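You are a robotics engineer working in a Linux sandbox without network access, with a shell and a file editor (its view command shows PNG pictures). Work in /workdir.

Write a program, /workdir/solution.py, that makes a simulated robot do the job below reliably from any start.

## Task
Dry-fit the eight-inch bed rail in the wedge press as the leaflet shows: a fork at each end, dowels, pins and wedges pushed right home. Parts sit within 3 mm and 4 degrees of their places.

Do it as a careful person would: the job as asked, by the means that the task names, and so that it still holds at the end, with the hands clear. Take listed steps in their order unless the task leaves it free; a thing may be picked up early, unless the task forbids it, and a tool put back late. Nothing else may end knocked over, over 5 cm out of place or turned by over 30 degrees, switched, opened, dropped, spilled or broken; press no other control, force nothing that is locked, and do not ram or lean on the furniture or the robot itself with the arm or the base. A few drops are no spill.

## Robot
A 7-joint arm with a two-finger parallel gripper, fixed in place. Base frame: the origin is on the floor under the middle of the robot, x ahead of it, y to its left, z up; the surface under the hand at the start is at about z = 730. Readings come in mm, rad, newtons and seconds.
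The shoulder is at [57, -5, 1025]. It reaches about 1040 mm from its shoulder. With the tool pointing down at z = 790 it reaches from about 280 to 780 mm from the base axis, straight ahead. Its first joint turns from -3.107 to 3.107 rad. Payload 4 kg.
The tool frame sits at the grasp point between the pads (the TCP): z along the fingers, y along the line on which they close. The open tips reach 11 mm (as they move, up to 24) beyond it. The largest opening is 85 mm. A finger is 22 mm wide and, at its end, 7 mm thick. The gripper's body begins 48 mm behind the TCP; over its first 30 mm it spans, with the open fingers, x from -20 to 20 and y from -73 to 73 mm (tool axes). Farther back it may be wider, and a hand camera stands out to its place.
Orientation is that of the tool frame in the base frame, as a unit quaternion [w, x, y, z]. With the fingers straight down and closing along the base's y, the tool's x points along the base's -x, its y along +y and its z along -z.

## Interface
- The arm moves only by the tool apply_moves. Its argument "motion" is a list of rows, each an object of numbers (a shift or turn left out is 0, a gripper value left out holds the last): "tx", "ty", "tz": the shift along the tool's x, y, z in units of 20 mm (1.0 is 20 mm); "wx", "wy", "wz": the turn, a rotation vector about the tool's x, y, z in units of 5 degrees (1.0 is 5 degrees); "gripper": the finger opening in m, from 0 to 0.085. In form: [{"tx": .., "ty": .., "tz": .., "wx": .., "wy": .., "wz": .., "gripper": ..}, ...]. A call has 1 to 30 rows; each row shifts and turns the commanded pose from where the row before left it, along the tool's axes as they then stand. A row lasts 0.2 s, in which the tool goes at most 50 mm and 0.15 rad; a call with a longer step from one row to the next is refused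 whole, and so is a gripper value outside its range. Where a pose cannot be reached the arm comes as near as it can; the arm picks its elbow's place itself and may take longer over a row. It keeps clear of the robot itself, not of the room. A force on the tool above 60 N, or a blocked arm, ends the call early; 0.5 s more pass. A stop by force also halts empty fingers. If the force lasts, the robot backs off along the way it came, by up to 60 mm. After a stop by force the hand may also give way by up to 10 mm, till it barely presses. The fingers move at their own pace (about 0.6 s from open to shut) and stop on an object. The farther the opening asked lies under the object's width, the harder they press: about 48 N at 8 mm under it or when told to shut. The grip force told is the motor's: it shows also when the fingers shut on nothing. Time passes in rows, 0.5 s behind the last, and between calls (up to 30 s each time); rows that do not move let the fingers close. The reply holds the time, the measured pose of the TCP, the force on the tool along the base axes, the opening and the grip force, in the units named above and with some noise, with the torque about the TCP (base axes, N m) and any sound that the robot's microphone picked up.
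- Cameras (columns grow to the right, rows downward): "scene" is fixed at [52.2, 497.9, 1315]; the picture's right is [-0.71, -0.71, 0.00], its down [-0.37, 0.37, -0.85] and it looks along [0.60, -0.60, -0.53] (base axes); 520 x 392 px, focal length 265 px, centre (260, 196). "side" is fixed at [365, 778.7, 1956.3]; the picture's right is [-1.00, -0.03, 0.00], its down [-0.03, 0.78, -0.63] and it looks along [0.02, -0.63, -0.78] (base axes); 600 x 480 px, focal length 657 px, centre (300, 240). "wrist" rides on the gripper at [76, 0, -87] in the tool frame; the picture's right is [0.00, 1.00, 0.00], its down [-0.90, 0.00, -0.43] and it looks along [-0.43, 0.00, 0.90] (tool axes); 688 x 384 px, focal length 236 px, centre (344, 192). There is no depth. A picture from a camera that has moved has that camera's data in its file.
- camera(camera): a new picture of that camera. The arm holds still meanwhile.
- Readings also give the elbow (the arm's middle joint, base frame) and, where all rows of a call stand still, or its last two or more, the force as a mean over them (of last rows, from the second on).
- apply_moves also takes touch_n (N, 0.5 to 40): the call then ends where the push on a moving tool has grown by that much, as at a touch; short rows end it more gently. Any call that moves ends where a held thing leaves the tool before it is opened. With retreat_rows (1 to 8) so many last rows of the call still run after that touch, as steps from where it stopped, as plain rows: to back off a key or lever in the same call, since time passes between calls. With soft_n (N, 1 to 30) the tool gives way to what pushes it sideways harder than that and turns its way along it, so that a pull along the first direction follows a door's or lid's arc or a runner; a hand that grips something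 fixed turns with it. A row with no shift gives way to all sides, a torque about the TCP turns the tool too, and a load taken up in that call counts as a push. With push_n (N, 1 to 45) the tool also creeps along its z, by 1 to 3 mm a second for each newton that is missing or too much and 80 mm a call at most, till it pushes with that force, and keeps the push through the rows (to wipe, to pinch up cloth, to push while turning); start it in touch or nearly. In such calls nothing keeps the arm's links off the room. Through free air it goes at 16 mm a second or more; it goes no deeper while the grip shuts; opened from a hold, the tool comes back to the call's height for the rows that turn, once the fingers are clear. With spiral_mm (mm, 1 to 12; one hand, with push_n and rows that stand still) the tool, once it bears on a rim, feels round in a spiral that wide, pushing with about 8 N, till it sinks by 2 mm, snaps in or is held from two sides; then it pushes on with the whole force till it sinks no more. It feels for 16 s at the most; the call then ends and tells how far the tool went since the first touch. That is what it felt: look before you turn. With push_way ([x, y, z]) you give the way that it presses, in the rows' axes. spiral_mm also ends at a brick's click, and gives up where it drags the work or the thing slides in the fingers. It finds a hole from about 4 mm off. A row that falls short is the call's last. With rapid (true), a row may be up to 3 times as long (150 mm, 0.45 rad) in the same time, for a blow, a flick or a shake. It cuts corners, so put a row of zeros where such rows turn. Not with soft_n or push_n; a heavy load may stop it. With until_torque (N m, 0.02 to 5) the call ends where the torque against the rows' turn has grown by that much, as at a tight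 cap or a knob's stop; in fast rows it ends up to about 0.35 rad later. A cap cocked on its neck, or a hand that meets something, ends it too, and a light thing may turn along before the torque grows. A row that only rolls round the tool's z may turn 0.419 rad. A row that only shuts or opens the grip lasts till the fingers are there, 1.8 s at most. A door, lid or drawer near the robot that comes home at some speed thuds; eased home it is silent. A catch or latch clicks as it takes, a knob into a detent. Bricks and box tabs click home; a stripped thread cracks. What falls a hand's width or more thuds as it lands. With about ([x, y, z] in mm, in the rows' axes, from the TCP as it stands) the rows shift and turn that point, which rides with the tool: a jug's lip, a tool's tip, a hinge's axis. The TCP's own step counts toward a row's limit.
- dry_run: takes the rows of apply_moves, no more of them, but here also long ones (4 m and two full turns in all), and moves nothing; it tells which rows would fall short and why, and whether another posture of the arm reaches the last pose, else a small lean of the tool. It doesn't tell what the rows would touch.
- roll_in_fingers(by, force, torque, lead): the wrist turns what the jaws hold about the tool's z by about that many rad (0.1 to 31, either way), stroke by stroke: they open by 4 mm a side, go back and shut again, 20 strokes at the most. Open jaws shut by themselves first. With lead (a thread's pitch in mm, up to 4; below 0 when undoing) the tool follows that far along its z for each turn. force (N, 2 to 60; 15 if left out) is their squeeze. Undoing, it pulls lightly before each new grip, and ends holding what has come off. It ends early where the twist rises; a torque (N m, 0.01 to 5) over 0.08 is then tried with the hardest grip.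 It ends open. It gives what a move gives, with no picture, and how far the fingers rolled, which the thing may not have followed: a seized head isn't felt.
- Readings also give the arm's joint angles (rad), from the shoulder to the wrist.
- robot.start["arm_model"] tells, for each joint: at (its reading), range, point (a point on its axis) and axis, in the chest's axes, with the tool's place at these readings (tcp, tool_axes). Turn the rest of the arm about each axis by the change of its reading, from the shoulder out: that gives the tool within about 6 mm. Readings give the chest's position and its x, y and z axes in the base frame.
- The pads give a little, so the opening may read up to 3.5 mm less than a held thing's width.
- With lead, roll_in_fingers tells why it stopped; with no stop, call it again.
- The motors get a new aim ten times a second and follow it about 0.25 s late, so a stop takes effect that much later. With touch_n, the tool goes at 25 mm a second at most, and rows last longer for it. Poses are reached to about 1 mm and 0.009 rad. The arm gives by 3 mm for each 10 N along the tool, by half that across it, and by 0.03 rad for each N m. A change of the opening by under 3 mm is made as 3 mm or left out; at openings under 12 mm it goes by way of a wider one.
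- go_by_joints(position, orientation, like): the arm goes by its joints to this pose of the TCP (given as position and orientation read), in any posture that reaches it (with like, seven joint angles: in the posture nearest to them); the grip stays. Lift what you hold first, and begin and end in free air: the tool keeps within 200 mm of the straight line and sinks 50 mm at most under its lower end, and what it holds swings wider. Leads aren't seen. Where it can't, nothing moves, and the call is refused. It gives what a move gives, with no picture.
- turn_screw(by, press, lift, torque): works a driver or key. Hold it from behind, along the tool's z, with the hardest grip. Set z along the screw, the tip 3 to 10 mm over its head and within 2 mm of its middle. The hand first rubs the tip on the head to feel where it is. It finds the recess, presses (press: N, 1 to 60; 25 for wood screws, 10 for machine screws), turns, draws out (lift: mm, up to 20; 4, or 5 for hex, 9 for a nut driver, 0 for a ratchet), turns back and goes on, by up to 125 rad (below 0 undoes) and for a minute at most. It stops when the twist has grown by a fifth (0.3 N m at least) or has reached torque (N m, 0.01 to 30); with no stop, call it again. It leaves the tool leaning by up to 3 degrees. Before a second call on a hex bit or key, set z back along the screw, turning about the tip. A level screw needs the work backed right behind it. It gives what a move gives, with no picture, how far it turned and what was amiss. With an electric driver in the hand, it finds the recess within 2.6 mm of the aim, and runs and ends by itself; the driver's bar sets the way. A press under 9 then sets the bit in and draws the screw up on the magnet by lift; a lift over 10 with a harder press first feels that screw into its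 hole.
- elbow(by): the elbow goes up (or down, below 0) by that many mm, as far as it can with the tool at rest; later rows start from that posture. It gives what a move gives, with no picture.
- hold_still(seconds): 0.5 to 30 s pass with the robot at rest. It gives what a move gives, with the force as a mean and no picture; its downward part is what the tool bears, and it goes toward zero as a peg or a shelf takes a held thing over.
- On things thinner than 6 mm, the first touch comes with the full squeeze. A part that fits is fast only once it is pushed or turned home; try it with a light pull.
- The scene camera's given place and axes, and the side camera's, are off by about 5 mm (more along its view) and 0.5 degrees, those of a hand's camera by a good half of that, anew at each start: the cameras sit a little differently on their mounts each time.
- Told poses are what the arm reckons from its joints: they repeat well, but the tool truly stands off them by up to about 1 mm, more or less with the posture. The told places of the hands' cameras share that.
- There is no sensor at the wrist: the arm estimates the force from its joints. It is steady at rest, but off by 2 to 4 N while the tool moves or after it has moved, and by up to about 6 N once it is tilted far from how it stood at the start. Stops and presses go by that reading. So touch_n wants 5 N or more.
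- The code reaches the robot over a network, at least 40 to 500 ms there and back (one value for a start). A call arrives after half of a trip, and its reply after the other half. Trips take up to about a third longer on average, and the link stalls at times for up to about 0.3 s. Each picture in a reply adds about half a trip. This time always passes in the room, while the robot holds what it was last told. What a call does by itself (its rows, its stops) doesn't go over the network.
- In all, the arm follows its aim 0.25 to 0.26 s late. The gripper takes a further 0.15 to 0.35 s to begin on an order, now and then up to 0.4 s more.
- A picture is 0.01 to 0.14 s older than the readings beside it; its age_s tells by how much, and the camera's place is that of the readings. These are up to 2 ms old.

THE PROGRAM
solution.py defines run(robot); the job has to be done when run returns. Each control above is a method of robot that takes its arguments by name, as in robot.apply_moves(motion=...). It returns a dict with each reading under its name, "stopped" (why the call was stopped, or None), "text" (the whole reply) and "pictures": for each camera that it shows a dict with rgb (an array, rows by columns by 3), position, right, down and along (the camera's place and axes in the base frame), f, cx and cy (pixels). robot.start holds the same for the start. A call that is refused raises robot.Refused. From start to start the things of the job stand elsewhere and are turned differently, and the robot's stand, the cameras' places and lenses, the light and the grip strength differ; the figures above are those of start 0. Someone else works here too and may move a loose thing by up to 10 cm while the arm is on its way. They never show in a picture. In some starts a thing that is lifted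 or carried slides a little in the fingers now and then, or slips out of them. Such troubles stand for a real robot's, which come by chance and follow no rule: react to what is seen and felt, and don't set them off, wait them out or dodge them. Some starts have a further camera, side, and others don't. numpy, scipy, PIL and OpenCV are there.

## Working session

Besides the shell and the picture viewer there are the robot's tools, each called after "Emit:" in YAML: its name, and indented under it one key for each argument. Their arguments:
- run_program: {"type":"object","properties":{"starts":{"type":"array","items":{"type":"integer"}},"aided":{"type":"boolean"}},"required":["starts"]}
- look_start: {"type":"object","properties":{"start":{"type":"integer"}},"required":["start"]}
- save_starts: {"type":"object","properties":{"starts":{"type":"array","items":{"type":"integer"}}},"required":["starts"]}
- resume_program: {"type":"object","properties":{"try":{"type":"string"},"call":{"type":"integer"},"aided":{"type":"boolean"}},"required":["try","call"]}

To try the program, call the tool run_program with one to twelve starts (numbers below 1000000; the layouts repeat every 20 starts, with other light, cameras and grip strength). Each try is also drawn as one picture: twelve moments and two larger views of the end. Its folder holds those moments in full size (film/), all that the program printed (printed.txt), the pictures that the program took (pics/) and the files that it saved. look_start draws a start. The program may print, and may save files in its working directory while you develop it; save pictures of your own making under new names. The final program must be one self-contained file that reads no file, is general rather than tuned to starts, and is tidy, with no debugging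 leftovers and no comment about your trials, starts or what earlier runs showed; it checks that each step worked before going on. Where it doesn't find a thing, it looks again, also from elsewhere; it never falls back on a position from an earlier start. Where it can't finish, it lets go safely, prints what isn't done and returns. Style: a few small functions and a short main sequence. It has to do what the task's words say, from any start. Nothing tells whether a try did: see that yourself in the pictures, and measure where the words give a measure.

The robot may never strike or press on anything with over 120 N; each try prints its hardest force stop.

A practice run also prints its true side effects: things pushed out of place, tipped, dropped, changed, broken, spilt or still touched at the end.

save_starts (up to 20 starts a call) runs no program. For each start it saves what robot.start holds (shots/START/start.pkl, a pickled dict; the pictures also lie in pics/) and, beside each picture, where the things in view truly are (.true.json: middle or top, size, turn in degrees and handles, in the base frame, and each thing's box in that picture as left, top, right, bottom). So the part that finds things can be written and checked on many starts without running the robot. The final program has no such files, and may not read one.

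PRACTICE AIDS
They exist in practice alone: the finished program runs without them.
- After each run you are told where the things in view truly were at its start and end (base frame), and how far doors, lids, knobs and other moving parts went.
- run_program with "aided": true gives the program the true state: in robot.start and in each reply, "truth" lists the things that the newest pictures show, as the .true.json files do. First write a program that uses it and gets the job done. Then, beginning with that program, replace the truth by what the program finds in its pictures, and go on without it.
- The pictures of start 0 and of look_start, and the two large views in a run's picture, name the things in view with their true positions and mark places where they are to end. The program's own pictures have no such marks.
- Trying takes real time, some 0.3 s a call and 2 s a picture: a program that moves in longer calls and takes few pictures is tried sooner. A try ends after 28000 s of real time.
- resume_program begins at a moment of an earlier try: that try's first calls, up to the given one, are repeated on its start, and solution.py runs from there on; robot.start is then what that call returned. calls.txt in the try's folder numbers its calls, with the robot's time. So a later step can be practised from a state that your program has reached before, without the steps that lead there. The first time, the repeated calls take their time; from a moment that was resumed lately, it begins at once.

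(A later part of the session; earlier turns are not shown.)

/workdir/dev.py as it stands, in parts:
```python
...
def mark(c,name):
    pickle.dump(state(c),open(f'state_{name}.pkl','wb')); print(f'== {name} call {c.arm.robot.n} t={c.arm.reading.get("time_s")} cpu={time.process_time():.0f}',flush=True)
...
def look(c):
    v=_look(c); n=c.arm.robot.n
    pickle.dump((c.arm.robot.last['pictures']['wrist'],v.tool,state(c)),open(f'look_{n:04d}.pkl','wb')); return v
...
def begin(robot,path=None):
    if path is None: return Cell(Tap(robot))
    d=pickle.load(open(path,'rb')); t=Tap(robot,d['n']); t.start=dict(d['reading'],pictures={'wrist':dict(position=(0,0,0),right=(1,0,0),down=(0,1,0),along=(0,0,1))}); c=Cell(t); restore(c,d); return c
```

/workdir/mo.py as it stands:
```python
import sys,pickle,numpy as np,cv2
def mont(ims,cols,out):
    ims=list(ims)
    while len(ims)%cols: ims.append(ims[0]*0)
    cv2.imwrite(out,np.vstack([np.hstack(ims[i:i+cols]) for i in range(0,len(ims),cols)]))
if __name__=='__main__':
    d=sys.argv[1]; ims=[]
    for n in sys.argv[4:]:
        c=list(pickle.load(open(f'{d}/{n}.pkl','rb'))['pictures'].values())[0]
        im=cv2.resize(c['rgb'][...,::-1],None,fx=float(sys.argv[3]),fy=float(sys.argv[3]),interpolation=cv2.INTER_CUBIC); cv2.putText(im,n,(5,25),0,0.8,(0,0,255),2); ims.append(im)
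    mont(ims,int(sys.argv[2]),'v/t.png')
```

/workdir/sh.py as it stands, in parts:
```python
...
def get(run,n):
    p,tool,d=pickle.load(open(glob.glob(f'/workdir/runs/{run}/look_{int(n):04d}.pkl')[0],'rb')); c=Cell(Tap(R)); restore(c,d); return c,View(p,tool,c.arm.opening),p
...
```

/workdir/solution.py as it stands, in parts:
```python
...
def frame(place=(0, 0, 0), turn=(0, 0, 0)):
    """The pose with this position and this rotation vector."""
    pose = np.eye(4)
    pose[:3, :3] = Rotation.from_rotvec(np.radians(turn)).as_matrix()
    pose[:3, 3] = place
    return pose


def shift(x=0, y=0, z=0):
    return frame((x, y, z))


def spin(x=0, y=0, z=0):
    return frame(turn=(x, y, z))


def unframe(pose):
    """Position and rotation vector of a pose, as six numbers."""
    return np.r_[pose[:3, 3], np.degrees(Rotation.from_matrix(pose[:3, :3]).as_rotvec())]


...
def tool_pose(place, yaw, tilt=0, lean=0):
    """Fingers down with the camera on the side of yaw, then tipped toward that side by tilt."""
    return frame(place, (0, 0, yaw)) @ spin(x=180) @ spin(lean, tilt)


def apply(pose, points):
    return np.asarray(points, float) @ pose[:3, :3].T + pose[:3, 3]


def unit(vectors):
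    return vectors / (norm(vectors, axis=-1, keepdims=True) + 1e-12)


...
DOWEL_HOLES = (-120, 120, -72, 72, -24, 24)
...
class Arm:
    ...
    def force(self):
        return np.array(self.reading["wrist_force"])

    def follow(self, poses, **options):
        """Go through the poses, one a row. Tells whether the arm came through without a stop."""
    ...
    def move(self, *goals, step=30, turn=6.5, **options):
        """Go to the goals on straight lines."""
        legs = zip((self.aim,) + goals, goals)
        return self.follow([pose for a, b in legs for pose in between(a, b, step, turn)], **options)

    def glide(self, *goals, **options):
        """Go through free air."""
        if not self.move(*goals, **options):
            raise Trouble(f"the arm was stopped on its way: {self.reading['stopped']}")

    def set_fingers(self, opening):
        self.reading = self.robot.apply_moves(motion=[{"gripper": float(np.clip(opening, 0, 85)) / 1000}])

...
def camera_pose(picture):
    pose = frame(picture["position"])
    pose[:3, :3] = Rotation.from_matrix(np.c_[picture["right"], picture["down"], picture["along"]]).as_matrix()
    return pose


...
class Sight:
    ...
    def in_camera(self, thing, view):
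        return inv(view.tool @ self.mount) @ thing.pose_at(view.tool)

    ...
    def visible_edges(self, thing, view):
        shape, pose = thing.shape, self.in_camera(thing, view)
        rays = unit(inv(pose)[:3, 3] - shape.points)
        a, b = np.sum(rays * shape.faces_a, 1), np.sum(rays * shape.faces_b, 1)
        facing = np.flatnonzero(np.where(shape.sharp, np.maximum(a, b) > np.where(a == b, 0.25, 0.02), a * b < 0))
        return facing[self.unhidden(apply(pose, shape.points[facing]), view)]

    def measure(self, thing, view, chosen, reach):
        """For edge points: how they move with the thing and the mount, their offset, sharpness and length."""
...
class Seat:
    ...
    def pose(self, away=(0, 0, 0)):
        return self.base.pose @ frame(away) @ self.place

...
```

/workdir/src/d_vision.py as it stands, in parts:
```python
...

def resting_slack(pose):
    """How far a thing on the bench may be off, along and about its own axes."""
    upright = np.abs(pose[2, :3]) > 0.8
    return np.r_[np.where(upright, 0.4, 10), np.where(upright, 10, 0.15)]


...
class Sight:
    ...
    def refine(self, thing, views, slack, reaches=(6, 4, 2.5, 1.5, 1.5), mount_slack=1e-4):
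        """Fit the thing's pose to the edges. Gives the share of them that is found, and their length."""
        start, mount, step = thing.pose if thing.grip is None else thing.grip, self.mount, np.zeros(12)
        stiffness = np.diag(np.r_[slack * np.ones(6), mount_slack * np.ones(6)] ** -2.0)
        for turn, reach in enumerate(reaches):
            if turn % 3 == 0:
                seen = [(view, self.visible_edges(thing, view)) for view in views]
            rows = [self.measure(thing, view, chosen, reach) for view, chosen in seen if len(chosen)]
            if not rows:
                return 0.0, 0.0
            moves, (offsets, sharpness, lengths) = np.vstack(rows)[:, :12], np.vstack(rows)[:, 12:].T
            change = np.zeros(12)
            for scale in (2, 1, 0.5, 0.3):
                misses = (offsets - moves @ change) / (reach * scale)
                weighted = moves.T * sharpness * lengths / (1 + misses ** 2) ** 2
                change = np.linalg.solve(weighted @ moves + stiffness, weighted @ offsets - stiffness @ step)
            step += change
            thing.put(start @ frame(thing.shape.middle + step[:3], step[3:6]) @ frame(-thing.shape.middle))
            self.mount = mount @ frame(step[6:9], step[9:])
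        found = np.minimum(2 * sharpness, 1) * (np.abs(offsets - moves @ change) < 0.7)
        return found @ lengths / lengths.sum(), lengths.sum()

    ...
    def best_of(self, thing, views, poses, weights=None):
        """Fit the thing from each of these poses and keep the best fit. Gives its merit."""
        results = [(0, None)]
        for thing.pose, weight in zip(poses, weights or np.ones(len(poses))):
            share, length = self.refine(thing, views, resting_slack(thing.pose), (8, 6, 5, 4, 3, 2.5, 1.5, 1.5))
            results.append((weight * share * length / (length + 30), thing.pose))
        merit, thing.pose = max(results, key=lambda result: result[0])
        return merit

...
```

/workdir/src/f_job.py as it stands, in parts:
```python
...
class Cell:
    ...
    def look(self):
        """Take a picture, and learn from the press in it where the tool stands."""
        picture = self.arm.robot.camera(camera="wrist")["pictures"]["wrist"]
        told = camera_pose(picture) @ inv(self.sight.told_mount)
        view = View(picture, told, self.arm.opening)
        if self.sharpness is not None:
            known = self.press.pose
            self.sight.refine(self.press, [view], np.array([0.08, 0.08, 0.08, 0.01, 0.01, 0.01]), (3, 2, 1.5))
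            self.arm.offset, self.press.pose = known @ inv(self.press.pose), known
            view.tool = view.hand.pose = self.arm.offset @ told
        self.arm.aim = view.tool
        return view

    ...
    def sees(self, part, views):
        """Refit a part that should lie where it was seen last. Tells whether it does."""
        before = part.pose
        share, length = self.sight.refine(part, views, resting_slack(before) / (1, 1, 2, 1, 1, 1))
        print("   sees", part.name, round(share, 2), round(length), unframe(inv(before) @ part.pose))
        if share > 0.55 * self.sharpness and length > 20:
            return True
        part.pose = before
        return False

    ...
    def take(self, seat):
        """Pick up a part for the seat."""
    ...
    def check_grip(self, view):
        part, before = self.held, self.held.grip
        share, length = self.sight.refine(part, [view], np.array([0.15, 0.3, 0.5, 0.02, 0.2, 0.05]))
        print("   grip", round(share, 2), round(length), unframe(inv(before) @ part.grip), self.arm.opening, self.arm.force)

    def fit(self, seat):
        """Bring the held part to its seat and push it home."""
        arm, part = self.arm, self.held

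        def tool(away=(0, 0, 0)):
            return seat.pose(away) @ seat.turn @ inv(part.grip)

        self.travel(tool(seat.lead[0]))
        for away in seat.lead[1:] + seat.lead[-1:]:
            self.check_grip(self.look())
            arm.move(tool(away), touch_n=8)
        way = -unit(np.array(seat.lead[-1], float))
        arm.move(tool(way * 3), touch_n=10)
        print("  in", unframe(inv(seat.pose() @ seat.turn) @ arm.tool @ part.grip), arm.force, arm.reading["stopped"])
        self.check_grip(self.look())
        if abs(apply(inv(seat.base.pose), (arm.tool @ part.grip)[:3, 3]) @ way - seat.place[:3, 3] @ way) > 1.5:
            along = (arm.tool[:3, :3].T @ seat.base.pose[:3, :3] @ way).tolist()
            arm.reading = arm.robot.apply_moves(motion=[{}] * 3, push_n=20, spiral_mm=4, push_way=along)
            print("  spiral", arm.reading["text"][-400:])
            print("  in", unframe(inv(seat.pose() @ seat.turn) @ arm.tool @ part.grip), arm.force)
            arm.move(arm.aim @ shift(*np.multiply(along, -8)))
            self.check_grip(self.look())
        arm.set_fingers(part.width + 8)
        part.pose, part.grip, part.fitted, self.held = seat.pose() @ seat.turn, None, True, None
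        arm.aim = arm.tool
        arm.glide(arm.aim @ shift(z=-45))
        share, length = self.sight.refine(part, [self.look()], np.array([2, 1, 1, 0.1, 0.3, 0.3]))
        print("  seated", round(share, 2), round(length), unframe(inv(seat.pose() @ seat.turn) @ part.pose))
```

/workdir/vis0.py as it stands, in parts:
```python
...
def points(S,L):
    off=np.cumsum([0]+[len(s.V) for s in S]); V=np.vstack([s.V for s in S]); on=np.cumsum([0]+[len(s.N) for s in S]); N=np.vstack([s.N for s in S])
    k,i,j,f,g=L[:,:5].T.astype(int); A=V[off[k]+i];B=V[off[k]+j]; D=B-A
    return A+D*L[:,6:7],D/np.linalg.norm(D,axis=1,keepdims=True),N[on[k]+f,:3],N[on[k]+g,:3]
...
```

View /workdir/v/t.png

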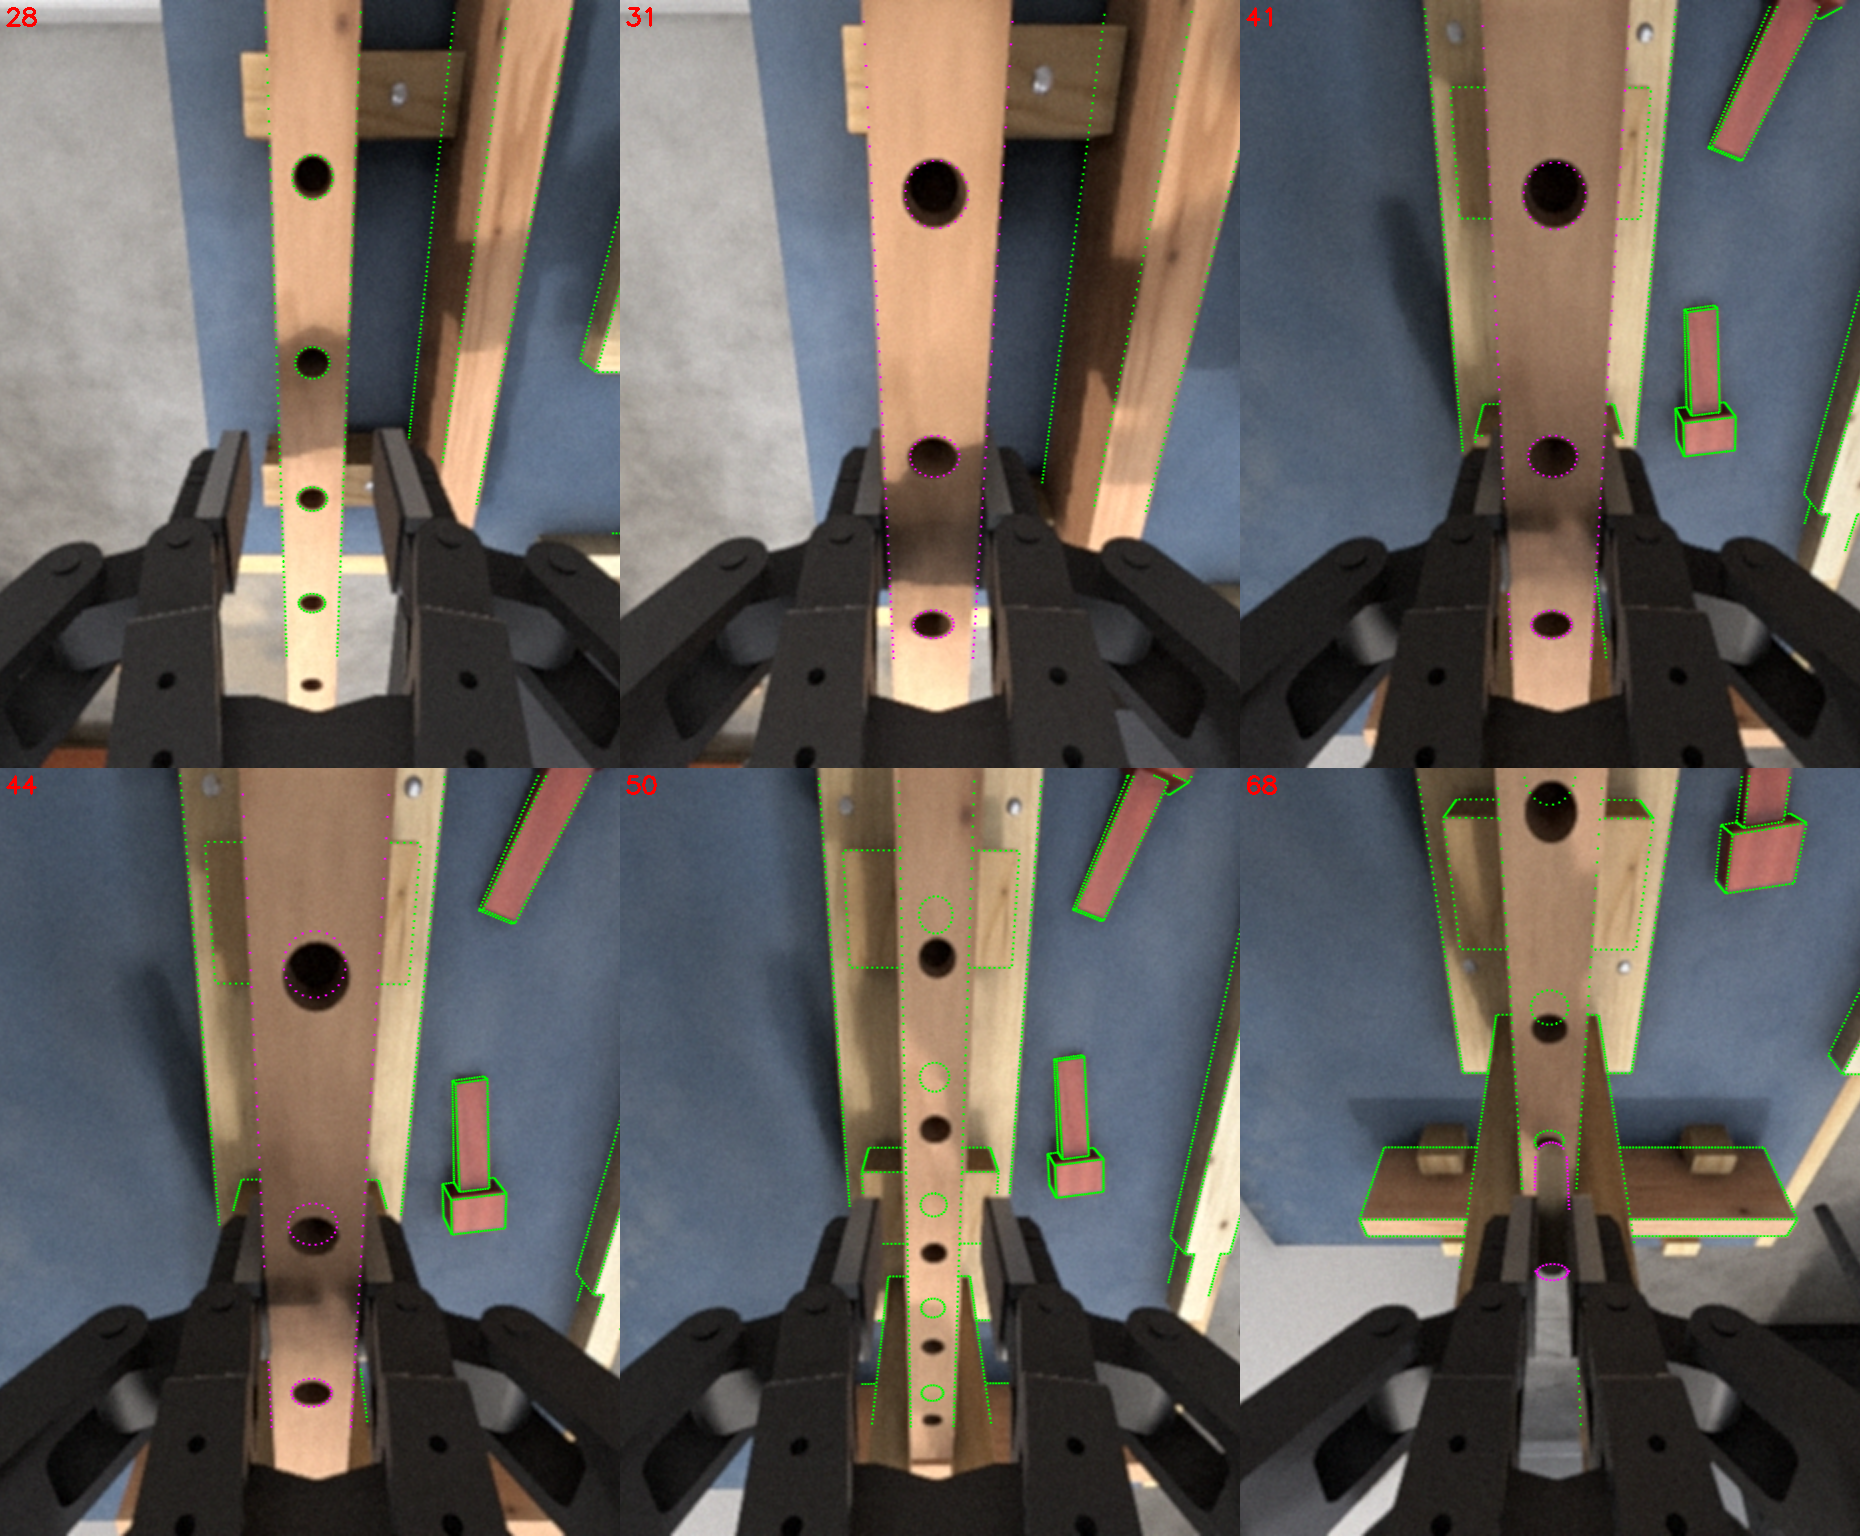

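```bash
cd /workdir && python - <<'E'
p='/workdir/src/d_vision.py'; s=open(p).read()
s=s.replace("np.where(upright, 0.4, 10), np.where(upright, 10, 0.15)","np.where(upright, 0.4, 10), np.where(upright, 10, 0.03)")
s=s.replace("def resting_slack(pose):","def resting_slack(pose, rise=0.4):").replace("np.where(upright, 0.4, 10)","np.where(upright, rise, 10)")
s=s.replace("resting_slack(thing.pose), (8","resting_slack(thing.pose, 2), (8")
s=s.replace("weighted = moves.T * sharpness * lengths / (1 + misses ** 2) ** 2","weighted = moves.T * sharpness * lengths / (1 + misses ** 2) ** 2 / (1.2 + lengths.sum() / 400)")
open(p,'w').write(s)
p='/workdir/src/f_job.py'; s=open(p).read()
s=s.replace("np.array([0.08, 0.08, 0.08, 0.01, 0.01, 0.01])","np.repeat([0.4, 0.03], 3)")
s=s.replace("resting_slack(before) / (1, 1, 2, 1, 1, 1)","resting_slack(before, 0.2)")
s=s.replace("            view.tool = view.hand.pose = self.arm.offset @ told\n","            view.tool = view.hand.pose = self.arm.offset @ told\n            print('      reg', unframe(inv(told) @ view.tool), 'miss', unframe(inv(self.arm.aim) @ view.tool))\n")
s=s.replace('''        share, length = self.sight.refine(part, [view], np.array([0.15, 0.3, 0.5, 0.02, 0.2, 0.05]))
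        print("   grip", round(share, 2), round(length), unframe(inv(before) @ part.grip), self.arm.opening, self.arm.force)
''','''        free, _ = self.sight.refine(part, [view], np.array([2, 0.5, 3, 0.01, 2, 0.1]))
        moved, part.grip = unframe(frame(-part.shape.middle) @ inv(before) @ part.grip @ frame(part.shape.middle)), before
        share, length = self.sight.refine(part, [view], np.array([0.01, 0.4, 0.01, 0.01, 0.01, 0.1]), (2.5, 1.5, 1.5))
        print("   grip", round(share, 2), round(length), unframe(inv(before) @ part.grip)[[1, 5]], 'free', round(free, 2), moved, self.arm.opening, self.arm.force)
''')
s=s.replace('''print("  spiral", arm.reading["text"][-400:])''','''print("  spiral", [l for l in arm.reading["text"].split("\\n") if "first touch" in l], arm.reading["stopped"])''')
s=s.replace('arm.force, arm.reading["stopped"])','arm.force, str(arm.reading["stopped"])[:30])')
open(p,'w').write(s)
E
cat > t1.py <<'E'
def run(robot):
    c=begin(robot,'/workdir/runs/010_start0/state_0.pkl')
    for i,s in enumerate(c.seats[:2]):
        mark(c,f'{i}'); c.take(s); mark(c,f'{i}h'); c.fit(s)
    mark(c,'2')
E
cat src/*.py dev.py t1.py > solution.py; python -c "import solution"
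```

```text
(no output)
```

Emit:
resume_program:
  try: "010_start0"
  call: 22

```text
start 0: the program ran to its end; ended at 142 s after 52 calls; force stops 0; side effects: none; picture: runs/011_start0/film.png
truly, at the start (base frame, mm): wide cherry board middle [445.0, 296.0, 805.0], turned 0.0 degrees; narrow cherry board middle [445.0, 224.0, 773.0], turned 0.0 degrees; shouldered batten middle [268.0, -85.0, 741.0], turned -90.0 degrees; walnut fork middle [396.0, -468.0, 782.0], turned 128.0 degrees; steel pin middle [445.0, -344.0, 755.0], turned -90.0 degrees; red wedge middle [371.0, -20.0, 740.0], turned 98.0 degrees; walnut fork middle [484.0, -497.0, 782.0], turned -67.0 degrees; steel pin middle [445.0, -397.0, 755.0], turned -90.0 degrees; red wedge middle [361.0, -191.0, 740.0], turned -109.0 degrees; fluted dowel middle [298.0, -346.0, 756.0], turned -90.0 degrees; fluted dowel middle [298.0, -390.0, 756.0], turned -90.0 degrees; fluted dowel middle [298.0, -434.0, 756.0], turned -90.0 degrees; fluted dowel middle [342.0, -346.0, 756.0], turned -90.0 degrees; fluted dowel middle [342.0, -390.0, 756.0], turned -90.0 degrees; fluted dowel middle [342.0, -434.0, 756.0], turned -90.0 degrees
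truly, at the end (base frame, mm): wide cherry board middle [467.0, -66.0, 815.0], turned -90.0 degrees; narrow cherry board middle [445.0, 224.0, 773.0], turned 0.0 degrees; shouldered batten middle [268.0, -85.0, 741.0], turned -90.0 degrees; walnut fork middle [396.0, -468.0, 782.0], turned 128.0 degrees; steel pin middle [445.0, -344.0, 755.0], turned -90.0 degrees; red wedge middle [371.0, -20.0, 740.0], turned 98.0 degrees; walnut fork middle [484.0, -497.0, 782.0], turned -67.0 degrees; steel pin middle [445.0, -397.0, 755.0], turned -90.0 degrees; red wedge middle [361.0, -191.0, 740.0], turned -109.0 degrees; fluted dowel middle [467.0, 54.0, 890.0], turned -133.0 degrees; fluted dowel middle [298.0, -390.0, 756.0], turned -90.0 degrees; fluted dowel middle [298.0, -434.0, 756.0], turned -90.0 degrees; fluted dowel middle [342.0, -346.0, 756.0], turned -90.0 degrees; fluted dowel middle [342.0, -390.0, 756.0], turned -90.0 degrees; fluted dowel middle [342.0, -434.0, 756.0], turned -90.0 degrees
 force on
      reg [-0.22  0.13 -0.07 -0.   -0.   -0.  ] miss [-0.3   0.11 -0.1  -0.03 -0.23 -0.01]
   grip 0.41 835 [-0.23 -0.01] free 0.78 [-1.26 -0.52 -1.    0.    1.07 -0.04] 19.8 [ 0.4  1.2 -1.8]
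      reg [-0.14  0.41 -0.06 -0.   -0.   -0.01] miss [ 0.16  0.29 -0.11  0.02 -0.25 -0.02]
  seated 0.91 848 [-0.11  0.04 -0.34  0.    0.34  0.04]
== 1 call 47 t=84.1 cpu=2
  hold 21.35482645998642 [-60.05 -10.1   -0.12]
      reg [-0.39  0.52  0.32 -0.   -0.01  0.01] miss [-0.2   1.01  0.91  0.06 -0.04  0.16]
   sees dowel 0.65 61 [-0.2   0.19 -0.    0.    0.   -0.26]
      reg [-0.48  0.66  0.47 -0.   -0.    0.01] miss [ 0.45 -0.12 -0.35 -0.01 -0.06 -0.07]
   sees dowel 0.63 80 [ 0.73  0.12 -0.01  0.   -0.    6.97]
  shut 9.1 47.5 [ 0.2  1.1 -0.2]
      reg [-0.53  0.43  0.61 -0.   -0.01  0.01] miss [-0.21 -0.3   0.55  0.05 -0.13  0.04]
   grip 0.31 59 [0.18 0.  ] free 0.55 [ 0.12  0.9  -0.75 -0.    0.2   0.  ] 9.1 [ 0.2  1.1 -0.2]
      reg [-0.34  0.52  0.64 -0.01 -0.    0.01] miss [ 0.13  0.03 -0.39  0.02 -0.03 -0.  ]
   grip 0.57 98 [-0.13 -0.  ] free 0.65 [-0.18 -0.22  0.41  0.    0.4  -0.  ] 9.1 [ 0.   1.  -0.5]
== 1h call 58 t=102.5 cpu=3
      reg [-0.1   0.24 -0.09 -0.   -0.   -0.01] miss [-1.05  1.76  1.64  0.38  0.17 -0.17]
   grip 0.69 96 [-0.07  0.  ] free 0.74 [ 0.02 -0.09 -0.02  0.    0.34  0.  ] 9.1 [0.3 0.9 0.1]
      reg [-0.2   0.49 -0.11 -0.01 -0.   -0.  ] miss [-0.17 -0.44  0.29 -0.1  -0.22 -0.07]
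   grip 0.59 95 [-0.1  0. ] free 0.6 [-0.02 -0.12  0.14  0.    0.53  0.  ] 9.1 [ 0.3  0.6 -1. ]
      reg [-0.34  0.5  -0.16 -0.01 -0.01 -0.01] miss [ 0.24  0.41 -0.28 -0.1   0.51 -0.06]
   grip 0.33 96 [-0.16 -0.  ] free 0.53 [ 0.66  0.12 -1.77  0.   -1.28 -0.  ] 9.1 [ 1.4  0.9 -1.3]
  in [ 0.11 -0.71 12.47 -0.07  0.05  0.08] [ 0.5  0.1 -4.6] stopped in row 2: the force on
      reg [-0.28  0.41 -0.17 -0.01 -0.01 -0.  ] miss [ 0.17 -0.   -0.18  0.02 -0.26  0.03]
   grip 0.26 73 [-0.39 -0.  ] free 0.44 [-0.32  0.09 -1.37 -0.   -0.22 -0.  ] 9.1 [ 0.5  0.1 -4.6]
  spiral ['the tool went since the first touch: [-3.1, -0.4, -2.0]'] None
  in [ 0.65  1.05  5.47 -0.6  -0.11  0.61] [1.4 1.9 8.1]
      reg [-0.12  0.47 -0.18 -0.01 -0.   -0.01] miss [ 1.83  3.12 12.18  0.11 -0.27 -0.54]
   grip 0.48 84 [0.24 0.  ] free 0.33 [ 0.26  0.71  0.05 -0.   -0.08  0.  ] 9.1 [ 3.7  2.4 -4.4]
      reg [-0.2   0.42 -0.08 -0.01 -0.   -0.  ] miss [ 0.31  1.   -0.59 -0.32  0.05  0.62]
  seated 0.6 66 [ 0.74 -0.05  0.17  0.    0.01 -0.  ]
== 2 call 74 t=140.9 cpu=4
```

```bash
cd /workdir && head -28 runs/011_start0/printed.txt | cut -c1-170; ls runs/011_start0 | grep look | tr '\n' ' ' | sed 's/look_0*//g;s/.pkl//g'; python sh.py 011_start0 5 4 300,150,390,300 63r 65r 68r 71r 63 65 68 71
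```

```text
== 0 call 22 t=41.1 cpu=1
  hold 1.16832834733899 [-0.04 -0.07  0.46]
      reg [-0.35 -0.21 -0.05  0.   -0.   -0.01] miss [ 1.21  0.6   4.09 -0.31  0.02  0.04]
   sees wide board 0.95 863 [-0.31  0.06 -0.07  0.    0.    0.  ]
      reg [-0.41 -0.12 -0.03  0.   -0.   -0.01] miss [ 0.32  0.09  0.22  0.04 -0.37  0.1 ]
   sees wide board 0.94 851 [-0.    0.05 -0.11  0.    0.    0.03]
  shut 19.8 47.4 [-1.   2.2  0.3]
      reg [-0.51 -0.53  0.02  0.   -0.   -0.01] miss [ 0.16  0.19 -0.1   0.03  0.36  0.15]
   grip 0.46 883 [0.59 0.06] free 0.86 [-0.77  0.51 -0.79 -0.    0.67  0.03] 19.8 [-1.   2.2  0.3]
      reg [-0.43 -0.29 -0.08  0.    0.   -0.01] miss [ 0.53 -0.32 -0.15 -0.02 -0.04  0.01]
   grip 0.55 835 [-0.  0.] free 0.87 [-0.67 -0.12 -0.75  0.    0.63 -0.01] 19.8 [-0.7  1.3 -5.5]
== 0h call 34 t=61.2 cpu=1
      reg [-0.07  0.04 -0.04  0.    0.   -0.01] miss [ 0.12 -1.1  -0.11 -0.02 -0.02 -0.4 ]
   grip 0.47 835 [-0.07 -0.06] free 0.79 [-0.66 -0.15 -0.74  0.    0.63 -0.03] 19.8 [-1.1  2.3 -4.1]
      reg [ 0.02  0.3  -0.06 -0.    0.   -0.  ] miss [ 0.02  0.06 -0.31 -0.01 -0.04  0.22]
   grip 0.49 835 [0.09 0.  ] free 0.85 [-1.02 -0.09 -0.93  0.    0.79  0.03] 19.8 [ 0.5  1.7 -4.6]
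      reg [ 0.11  0.35 -0.06 -0.    0.   -0.  ] miss [ 0.07  0.05  0.21 -0.02 -0.04  0.2 ]
   grip 0.48 835 [-0.01  0.  ] free 0.86 [-0.9  -0.17 -0.88  0.    0.78  0.01] 19.8 [-0.7  1.1 -4.6]
  in [ 1.23  0.49  0.77 -0.01 -0.28  0.2 ] [ 0.4  1.2 -1.8] stopped in row 2: the force on
      reg [-0.22  0.13 -0.07 -0.   -0.   -0.  ] miss [-0.3   0.11 -0.1  -0.03 -0.23 -0.01]
   grip 0.41 835 [-0.23 -0.01] free 0.78 [-1.26 -0.52 -1.    0.    1.07 -0.04] 19.8 [ 0.4  1.2 -1.8]
      reg [-0.14  0.41 -0.06 -0.   -0.   -0.01] miss [ 0.16  0.29 -0.11  0.02 -0.25 -0.02]
  seated 0.91 848 [-0.11  0.04 -0.34  0.    0.34  0.04]
== 1 call 47 t=84.1 cpu=2
  hold 21.35482645998642 [-60.05 -10.1   -0.12]
      reg [-0.39  0.52  0.32 -0.   -0.01  0.01] miss [-0.2   1.01  0.91  0.06 -0.04  0.16]
   sees dowel 0.65 61 [-0.2   0.19 -0.    0.    0.   -0.26]
      reg [-0.48  0.66  0.47 -0.   -0.    0.01] miss [ 0.45 -0.12 -0.35 -0.01 -0.06 -0.07]
26 28 31 34 37 39 41 44 47 50 52 55 58 61 63 65 68 71 74 
```

View /workdir/v/t.png

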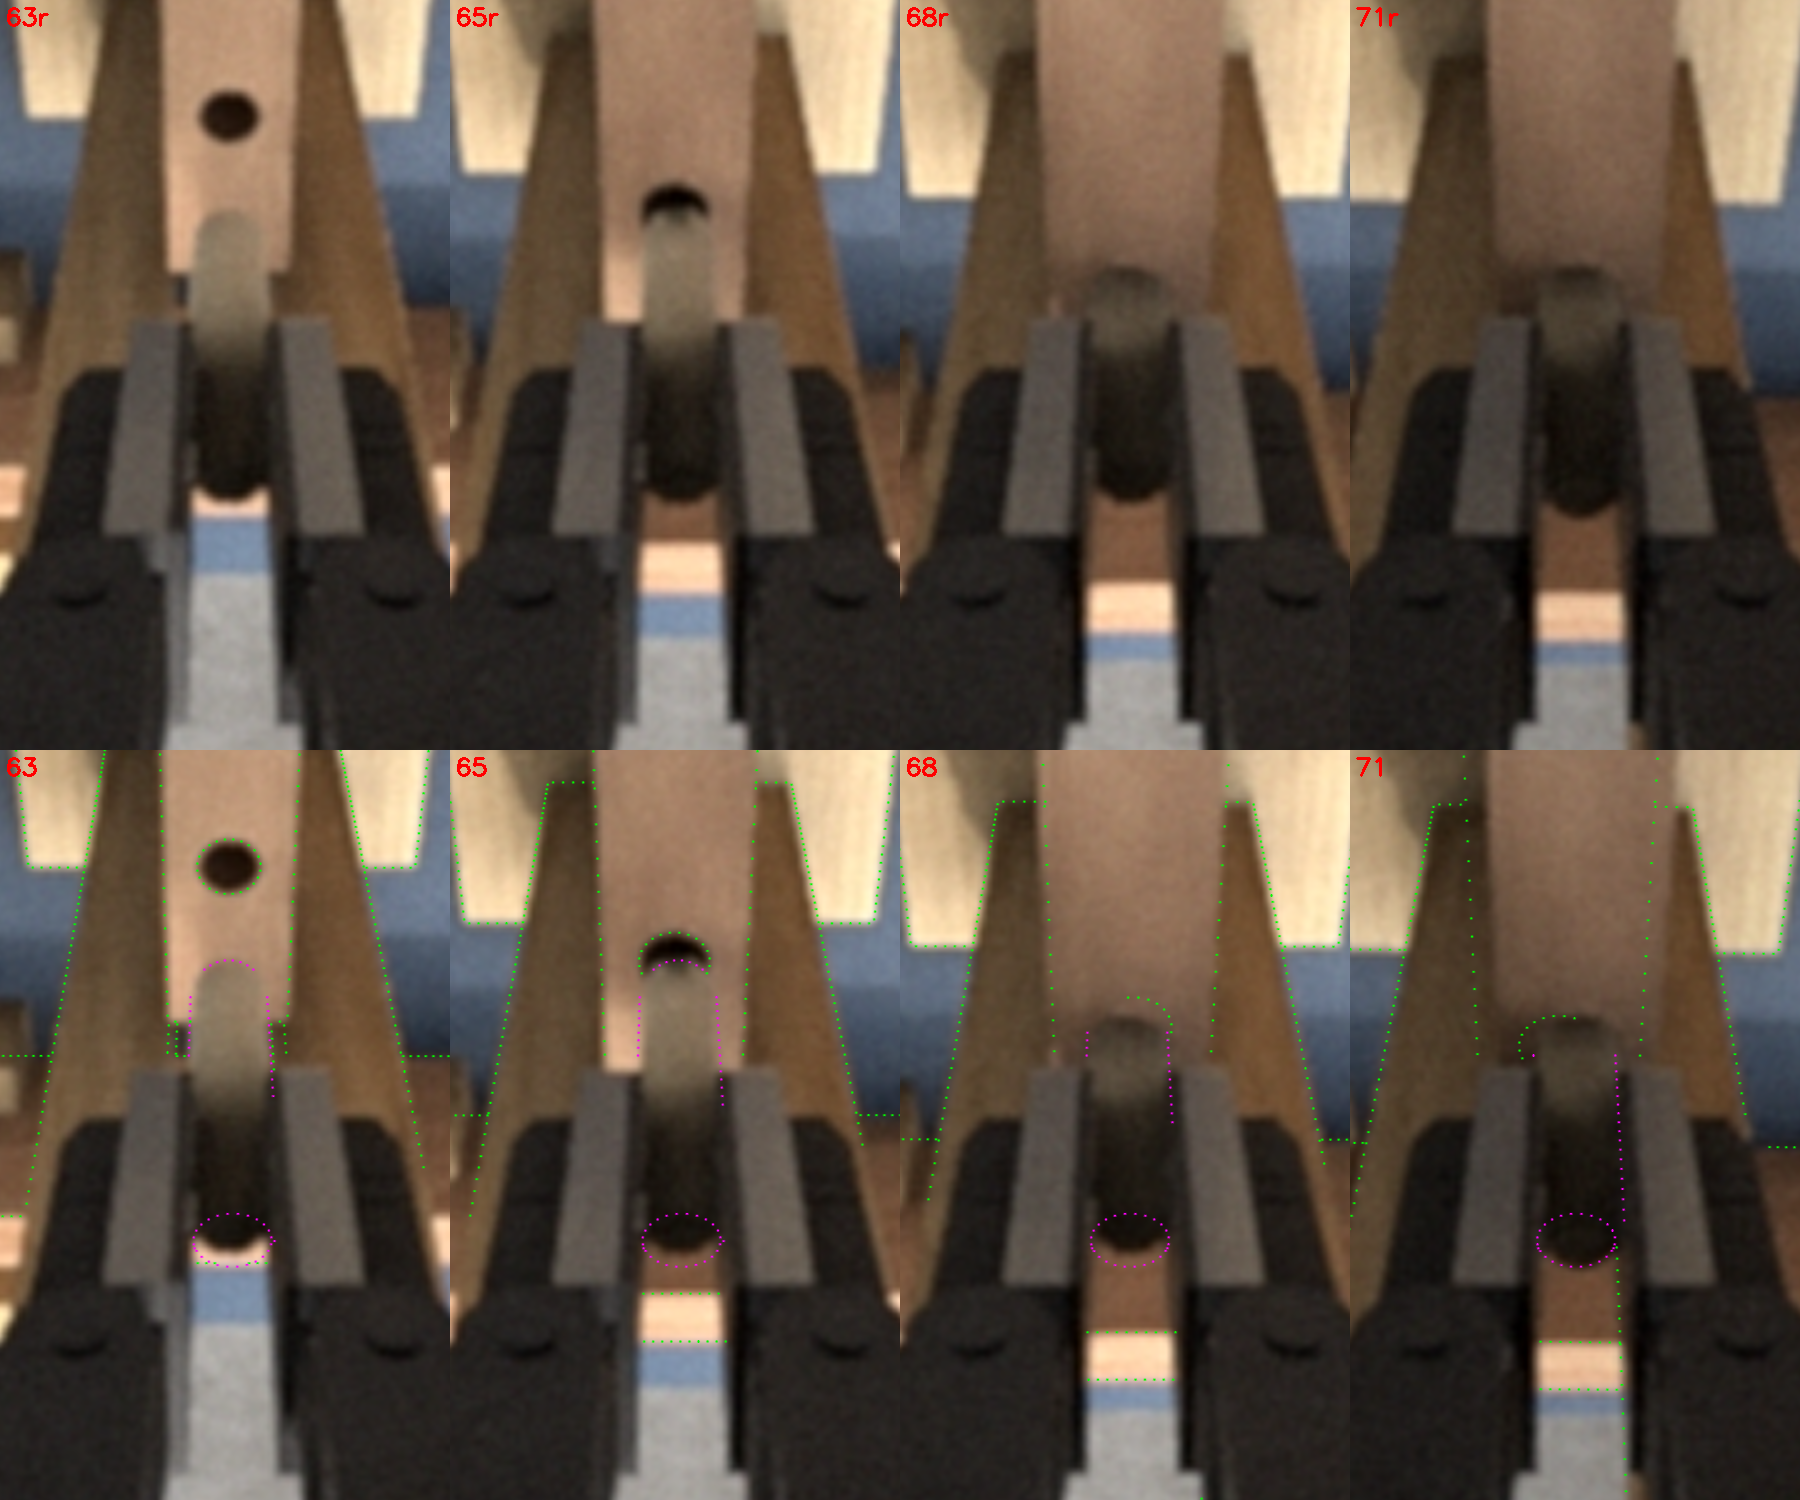

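```bash
cd /workdir && cat > t1.py <<'E'
def run(robot):
    c=begin(robot,'/workdir/runs/011_start0/state_2.pkl'); a=c.arm; s=c.seats[1]
    def told():
        return a.offset@camera_pose(a.robot.camera(camera='wrist')['pictures']['wrist'])@inv(c.sight.told_mount)
    a.set_fingers(0)
    def T(z,x=-120): return s.base.pose@tool_pose((x,0,133+z),0 if (a.aim[:3,0]@s.base.pose[:3,0])>0 else 180,-10)@shift(z=-23.8)
    a.glide(T(36)); print(unframe(inv(a.aim)@told()))
    for z in np.arange(33,2,-2.):
        a.move(T(z)); t=told(); tip=apply(inv(s.base.pose)@t,(0,0,23.8))-(0,0,133); print(z,tip,a.force,a.reading['stopped'])
        if abs(a.force[2])>45 or a.reading['stopped']: break
    a.glide(T(60)); c.look()
    B=lambda z,x=0: s.base.pose@tool_pose((x,0,133+z),0 if (a.aim[:3,0]@s.base.pose[:3,0])>0 else 180,0)@shift(z=-23.8)
    a.glide(B(80))
    for kw in (dict(step=30),dict(step=10),dict(step=4),dict(step=30,touch_n=10)):
        for z,x in ((40,0),(80,20),(38,20),(30,20),(80,0)):
            a.move(B(z,x),**kw); e=unframe(inv(a.aim)@told()); a.follow([a.aim]*2); print(kw,z,x,e,unframe(inv(a.aim)@told()))
E
cat src/*.py dev.py t1.py > solution.py; python -c "import solution"
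```

```text
(no output)
```

Emit:
resume_program:
  try: "011_start0"
  call: 74

```text
start 0: the program ran to its end; ended at 250 s after 118 calls; force stops 0; side effects: none; picture: runs/012_start0/film.png
truly, at the start (base frame, mm): wide cherry board middle [445.0, 296.0, 805.0], turned 0.0 degrees; narrow cherry board middle [445.0, 224.0, 773.0], turned 0.0 degrees; shouldered batten middle [268.0, -85.0, 741.0], turned -90.0 degrees; walnut fork middle [396.0, -468.0, 782.0], turned 128.0 degrees; steel pin middle [445.0, -344.0, 755.0], turned -90.0 degrees; red wedge middle [371.0, -20.0, 740.0], turned 98.0 degrees; walnut fork middle [484.0, -497.0, 782.0], turned -67.0 degrees; steel pin middle [445.0, -397.0, 755.0], turned -90.0 degrees; red wedge middle [361.0, -191.0, 740.0], turned -109.0 degrees; fluted dowel middle [298.0, -346.0, 756.0], turned -90.0 degrees; fluted dowel middle [298.0, -390.0, 756.0], turned -90.0 degrees; fluted dowel middle [298.0, -434.0, 756.0], turned -90.0 degrees; fluted dowel middle [342.0, -346.0, 756.0], turned -90.0 degrees; fluted dowel middle [342.0, -390.0, 756.0], turned -90.0 degrees; fluted dowel middle [342.0, -434.0, 756.0], turned -90.0 degrees
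truly, at the end (base frame, mm): wide cherry board middle [467.0, -66.0, 815.0], turned -90.0 degrees; narrow cherry board middle [445.0, 224.0, 773.0], turned 0.0 degrees; shouldered batten middle [268.0, -85.0, 741.0], turned -90.0 degrees; walnut fork middle [396.0, -468.0, 782.0], turned 128.0 degrees; steel pin middle [445.0, -344.0, 755.0], turned -90.0 degrees; red wedge middle [371.0, -20.0, 740.0], turned 98.0 degrees; walnut fork middle [484.0, -497.0, 782.0], turned -67.0 degrees; steel pin middle [445.0, -397.0, 755.0], turned -90.0 degrees; red wedge middle [361.0, -191.0, 740.0], turned -109.0 degrees; fluted dowel middle [467.0, 54.0, 881.0], turned -132.0 degrees; fluted dowel middle [298.0, -390.0, 756.0], turned -90.0 degrees; fluted dowel middle [298.0, -434.0, 756.0], turned -90.0 degrees; fluted dowel middle [342.0, -346.0, 756.0], turned -90.0 degrees; fluted dowel middle [342.0, -390.0, 756.0], turned -90.0 degrees; fluted dowel middle [342.0, -434.0, 756.0], turned -90.0 degrees
.7 ] [-2.6  0.5 18.1] None
17.0 [-119.65    1.72   28.46] [-3.8  0.2 21.4] None
15.0 [-119.46    1.77   27.96] [-2.5  0.1 24.9] None
13.0 [-119.34    2.51   22.89] [ 0.2 -1.4 18.5] None
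11.0 [-119.31    2.51   22.86] [-1.2 -1.9 22.6] None
9.0 [-119.36    2.6    22.8 ] [-2.  -2.1 26.7] None
7.0 [-118.98    2.85   22.93] [-3.2 -2.2 30.7] None
5.0 [-118.93    2.97   22.79] [-3.1 -1.4 34.4] None
3.0 [-118.97    3.24   22.83] [-5.4 -2.4 38.7] None
      reg [-0.22  0.33 -0.1  -0.01 -0.   -0.  ] miss [-0.17  0.14 -0.21 -0.08  0.01 -0.06]
{'step': 30} 40 0 [ 0.14 -0.27  0.2   0.01 -0.04 -0.14] [ 0.15 -0.42  0.02  0.05 -0.03 -0.14]
{'step': 30} 80 20 [ 0.07  0.4   0.07  0.06 -0.03 -0.14] [-0.01  0.35  0.39  0.04 -0.02 -0.15]
{'step': 30} 38 20 [ 0.26 -0.06  0.56  0.01 -0.03 -0.15] [ 0.26 -0.1   0.37  0.03 -0.03 -0.15]
{'step': 30} 30 20 [-0.38  0.35  0.37  0.01 -0.03 -0.16] [-0.27  0.31  0.28  0.03 -0.02 -0.15]
{'step': 30} 80 0 [-0.5   0.22  0.24  0.05 -0.01 -0.15] [-0.41  0.15  0.34  0.04 -0.01 -0.15]
{'step': 10} 40 0 [-0.25  0.06  0.31  0.01 -0.03 -0.16] [-0.25 -0.09  0.11  0.04 -0.03 -0.15]
{'step': 10} 80 20 [-0.35  0.08 -0.14  0.06 -0.04 -0.13] [-0.45  0.15  0.16  0.03 -0.04 -0.15]
{'step': 10} 38 20 [-0.14 -0.26  0.47 -0.02 -0.03 -0.12] [-0.02 -0.33  0.09  0.03 -0.02 -0.12]
{'step': 10} 30 20 [ 0.01 -0.04  0.46 -0.   -0.04 -0.15] [ 0.13 -0.19  0.27  0.03 -0.03 -0.15]
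{'step': 10} 80 0 [ 0.28 -0.37  0.42  0.06 -0.02 -0.16] [ 0.27 -0.26  0.51  0.04 -0.03 -0.14]
{'step': 4} 40 0 [-0.25 -0.39  0.61  0.03 -0.03 -0.14] [-0.24 -0.54  0.33  0.06 -0.02 -0.14]
{'step': 4} 80 20 [-0.05 -0.4   0.16  0.05 -0.04 -0.14] [-0.15 -0.46  0.36  0.04 -0.04 -0.15]
{'step': 4} 38 20 [-0.45 -0.53  0.95 -0.01 -0.04 -0.15] [-0.45 -0.59  0.66  0.03 -0.04 -0.15]
{'step': 4} 30 20 [-0.2  -0.15  0.85 -0.01 -0.05 -0.14] [-0.19 -0.31  0.66  0.03 -0.04 -0.14]
{'step': 4} 80 0 [ 0.36  0.12  0.21  0.06 -0.03 -0.15] [ 0.45  0.14  0.4   0.04 -0.04 -0.14]
{'step': 30, 'touch_n': 10} 40 0 [-0.27 -0.05  0.69  0.01 -0.05 -0.15] [-0.27 -0.19  0.49  0.04 -0.04 -0.15]
{'step': 30, 'touch_n': 10} 80 20 [-0.13  0.31  0.57  0.04 -0.03 -0.14] [-0.23  0.35  0.77  0.03 -0.03 -0.15]
{'step': 30, 'touch_n': 10} 38 20 [ 0.15 -0.16  0.06  0.02 -0.04 -0.15] [ 0.16 -0.19 -0.03  0.04 -0.03 -0.15]
{'step': 30, 'touch_n': 10} 30 20 [ 0.3  -0.17  0.45  0.   -0.04 -0.14] [ 0.31 -0.33  0.26  0.04 -0.04 -0.14]
{'step': 30, 'touch_n': 10} 80 0 [-0.31 -0.17  0.14  0.05 -0.01 -0.15] [-0.22 -0.17  0.33  0.03 -0.02 -0.14]
```

```bash
cd /workdir && cat > o9.py <<'E'
from sh import *
for n in (26,28,31,34,47):
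    c,v,p=get('011_start0',n); si=c.sight; t=c.parts['wide board'][0]
    if n==31: t.grip=None; t.pose=P
    si.refine(t,[v],np.array([5,5,.01,.01,.01,5])); 
    if n==28: P=t.pose
    i=si.visible_edges(t,v); m=si.measure(t,v,i,2.5); pts=t.shape.points[i]; hole=(t.shape.faces_a[i]==t.shape.faces_b[i]).all(1)
    out=m[:,12]/m[:,1]*np.sign(pts[:,1]); px=m[:,12]*np.sign(m[:,1])*np.sign(pts[:,1]); print(n,'cam',inv(si.in_camera(t,v))[:3,3]-(0,0,133))
    for x in range(-150,150,30):
        k=~hole&(abs(pts[:,1])>9.9)&(pts[:,0]>x)&(pts[:,0]<x+30)&(pts[:,2]>132)
        if k.sum()>4: print('   x',x+15,'mm %.2f px %.2f'%(np.median(out[k]),np.median(px[k])),end=';')
    print()
    for x in DOWEL_HOLES:
        k=hole&(abs(pts[:,0]-x)<6)
        if k.sum()>15:
            rad=unit(pts[k,:2]-(x,0)); A=np.c_[m[k,:2],np.sum(m[k,:2]*rad,1)]; print('   hole',x,np.linalg.lstsq(A,m[k,12],rcond=None)[0],end=';')
    print()
E
python o9.py
cat > t1.py <<'E'
def run(robot):
    c=begin(robot,'/workdir/runs/011_start0/state_2.pkl'); a=c.arm; s=c.seats[1]
    def told():
        return a.offset@camera_pose(a.robot.camera(camera='wrist')['pictures']['wrist'])@inv(c.sight.told_mount)
    B=lambda z,r: s.base.pose@tool_pose((0,0,133+z),0 if (a.aim[:3,0]@s.base.pose[:3,0])>0 else 180,0)@shift(z=-23.8)@spin(*r)
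    a.glide(B(80,(0,0,0))); z=80; e0=unframe(inv(a.aim)@told())[3:]
    for ax in (1,2):
      for r in (.1,.2,.3,.4,.5,.6,.3,0,1,.8,0):
        z=150-z; R=np.eye(3)[ax]*r; a.move(B(z,R)); print(ax,r,unframe(inv(B(z,(0,0,0)))@told())[3:]-e0)
    for r in (.1,.2,.3,.4,.1):
        z=150-z; R=np.array([0,r,r]); a.follow([B(75,R+(0,1.5,0)),B(z,R)]); print('kick',r,unframe(inv(B(z,(0,0,0)))@told())[3:]-e0)
E
cat src/*.py dev.py t1.py > solution.py; python -c "import solution"
```

```text
26 cam [ 77.29   1.28 163.29]
   x -135 mm 0.13 px 0.13;   x -105 mm -0.07 px -0.08;   x -75 mm 0.10 px 0.10;   x -45 mm -0.17 px -0.20;   x -15 mm -0.20 px -0.26;   x 15 mm -0.20 px -0.27;   x 45 mm -0.18 px -0.27;   x 75 mm -0.23 px -0.37;   x 105 mm -0.17 px -0.29;
   hole -120 [ 0.18 -0.02 -0.45];   hole -72 [ 0.17 -0.01 -0.35];   hole 72 [-0.03  0.02 -0.02];   hole -24 [ 0.1  -0.02 -0.17];   hole 24 [ 0.04  0.01 -0.06];
28 cam [ 76.56   1.14 121.65]
   x -105 mm -0.07 px -0.09;   x -75 mm -0.09 px -0.12;   x -45 mm -0.19 px -0.27;   x -15 mm -0.23 px -0.36;   x 15 mm -0.18 px -0.31;   x 45 mm -0.23 px -0.46;   x 75 mm -0.20 px -0.43;   x 105 mm -0.19 px -0.46;
   hole -72 [ 0.02  0.01 -0.22];   hole 72 [-0.01 -0.03  0.04];   hole -24 [ 0.02 -0.   -0.07];   hole 24 [ 0.02 -0.08  0.05];
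31 cam [75.21  0.77 77.89]
   x -45 mm -0.23 px -0.47;   x -15 mm -0.21 px -0.45;   x 15 mm -0.17 px -0.43;   x 45 mm -0.23 px -0.62;   x 75 mm -0.08 px -0.25;
   hole 72 [-0.02 -0.17  0.1 ];   hole -24 [-0.02 -0.04  0.  ];   hole 24 [ 0.   -0.1   0.09];
34 cam [74.95  0.91 78.11]
   x -45 mm -0.29 px -0.59;   x -15 mm -0.13 px -0.27;   x 15 mm -0.14 px -0.35;   x 45 mm -0.22 px -0.62;   x 75 mm -0.10 px -0.35;
   hole 72 [-0.06 -0.1   0.12];   hole -24 [ 0.12 -0.07  0.01];   hole 24 [-0.07 -0.07  0.09];
47 cam [ 73.94   1.45 124.23]
   x -105 mm -0.14 px -0.18;   x -75 mm -0.12 px -0.17;   x -45 mm -0.16 px -0.23;   x -15 mm -0.19 px -0.30;   x 15 mm -0.17 px -0.28;   x 45 mm -0.21 px -0.40;   x 75 mm -0.16 px -0.34;   x 105 mm -0.09 px -0.21;
   hole -72 [-0.64 -0.06 -0.07];   hole 72 [0.27 0.03 0.08];   hole -24 [-0.33  0.   -0.01];   hole 24 [-0.06  0.05  0.  ];
```

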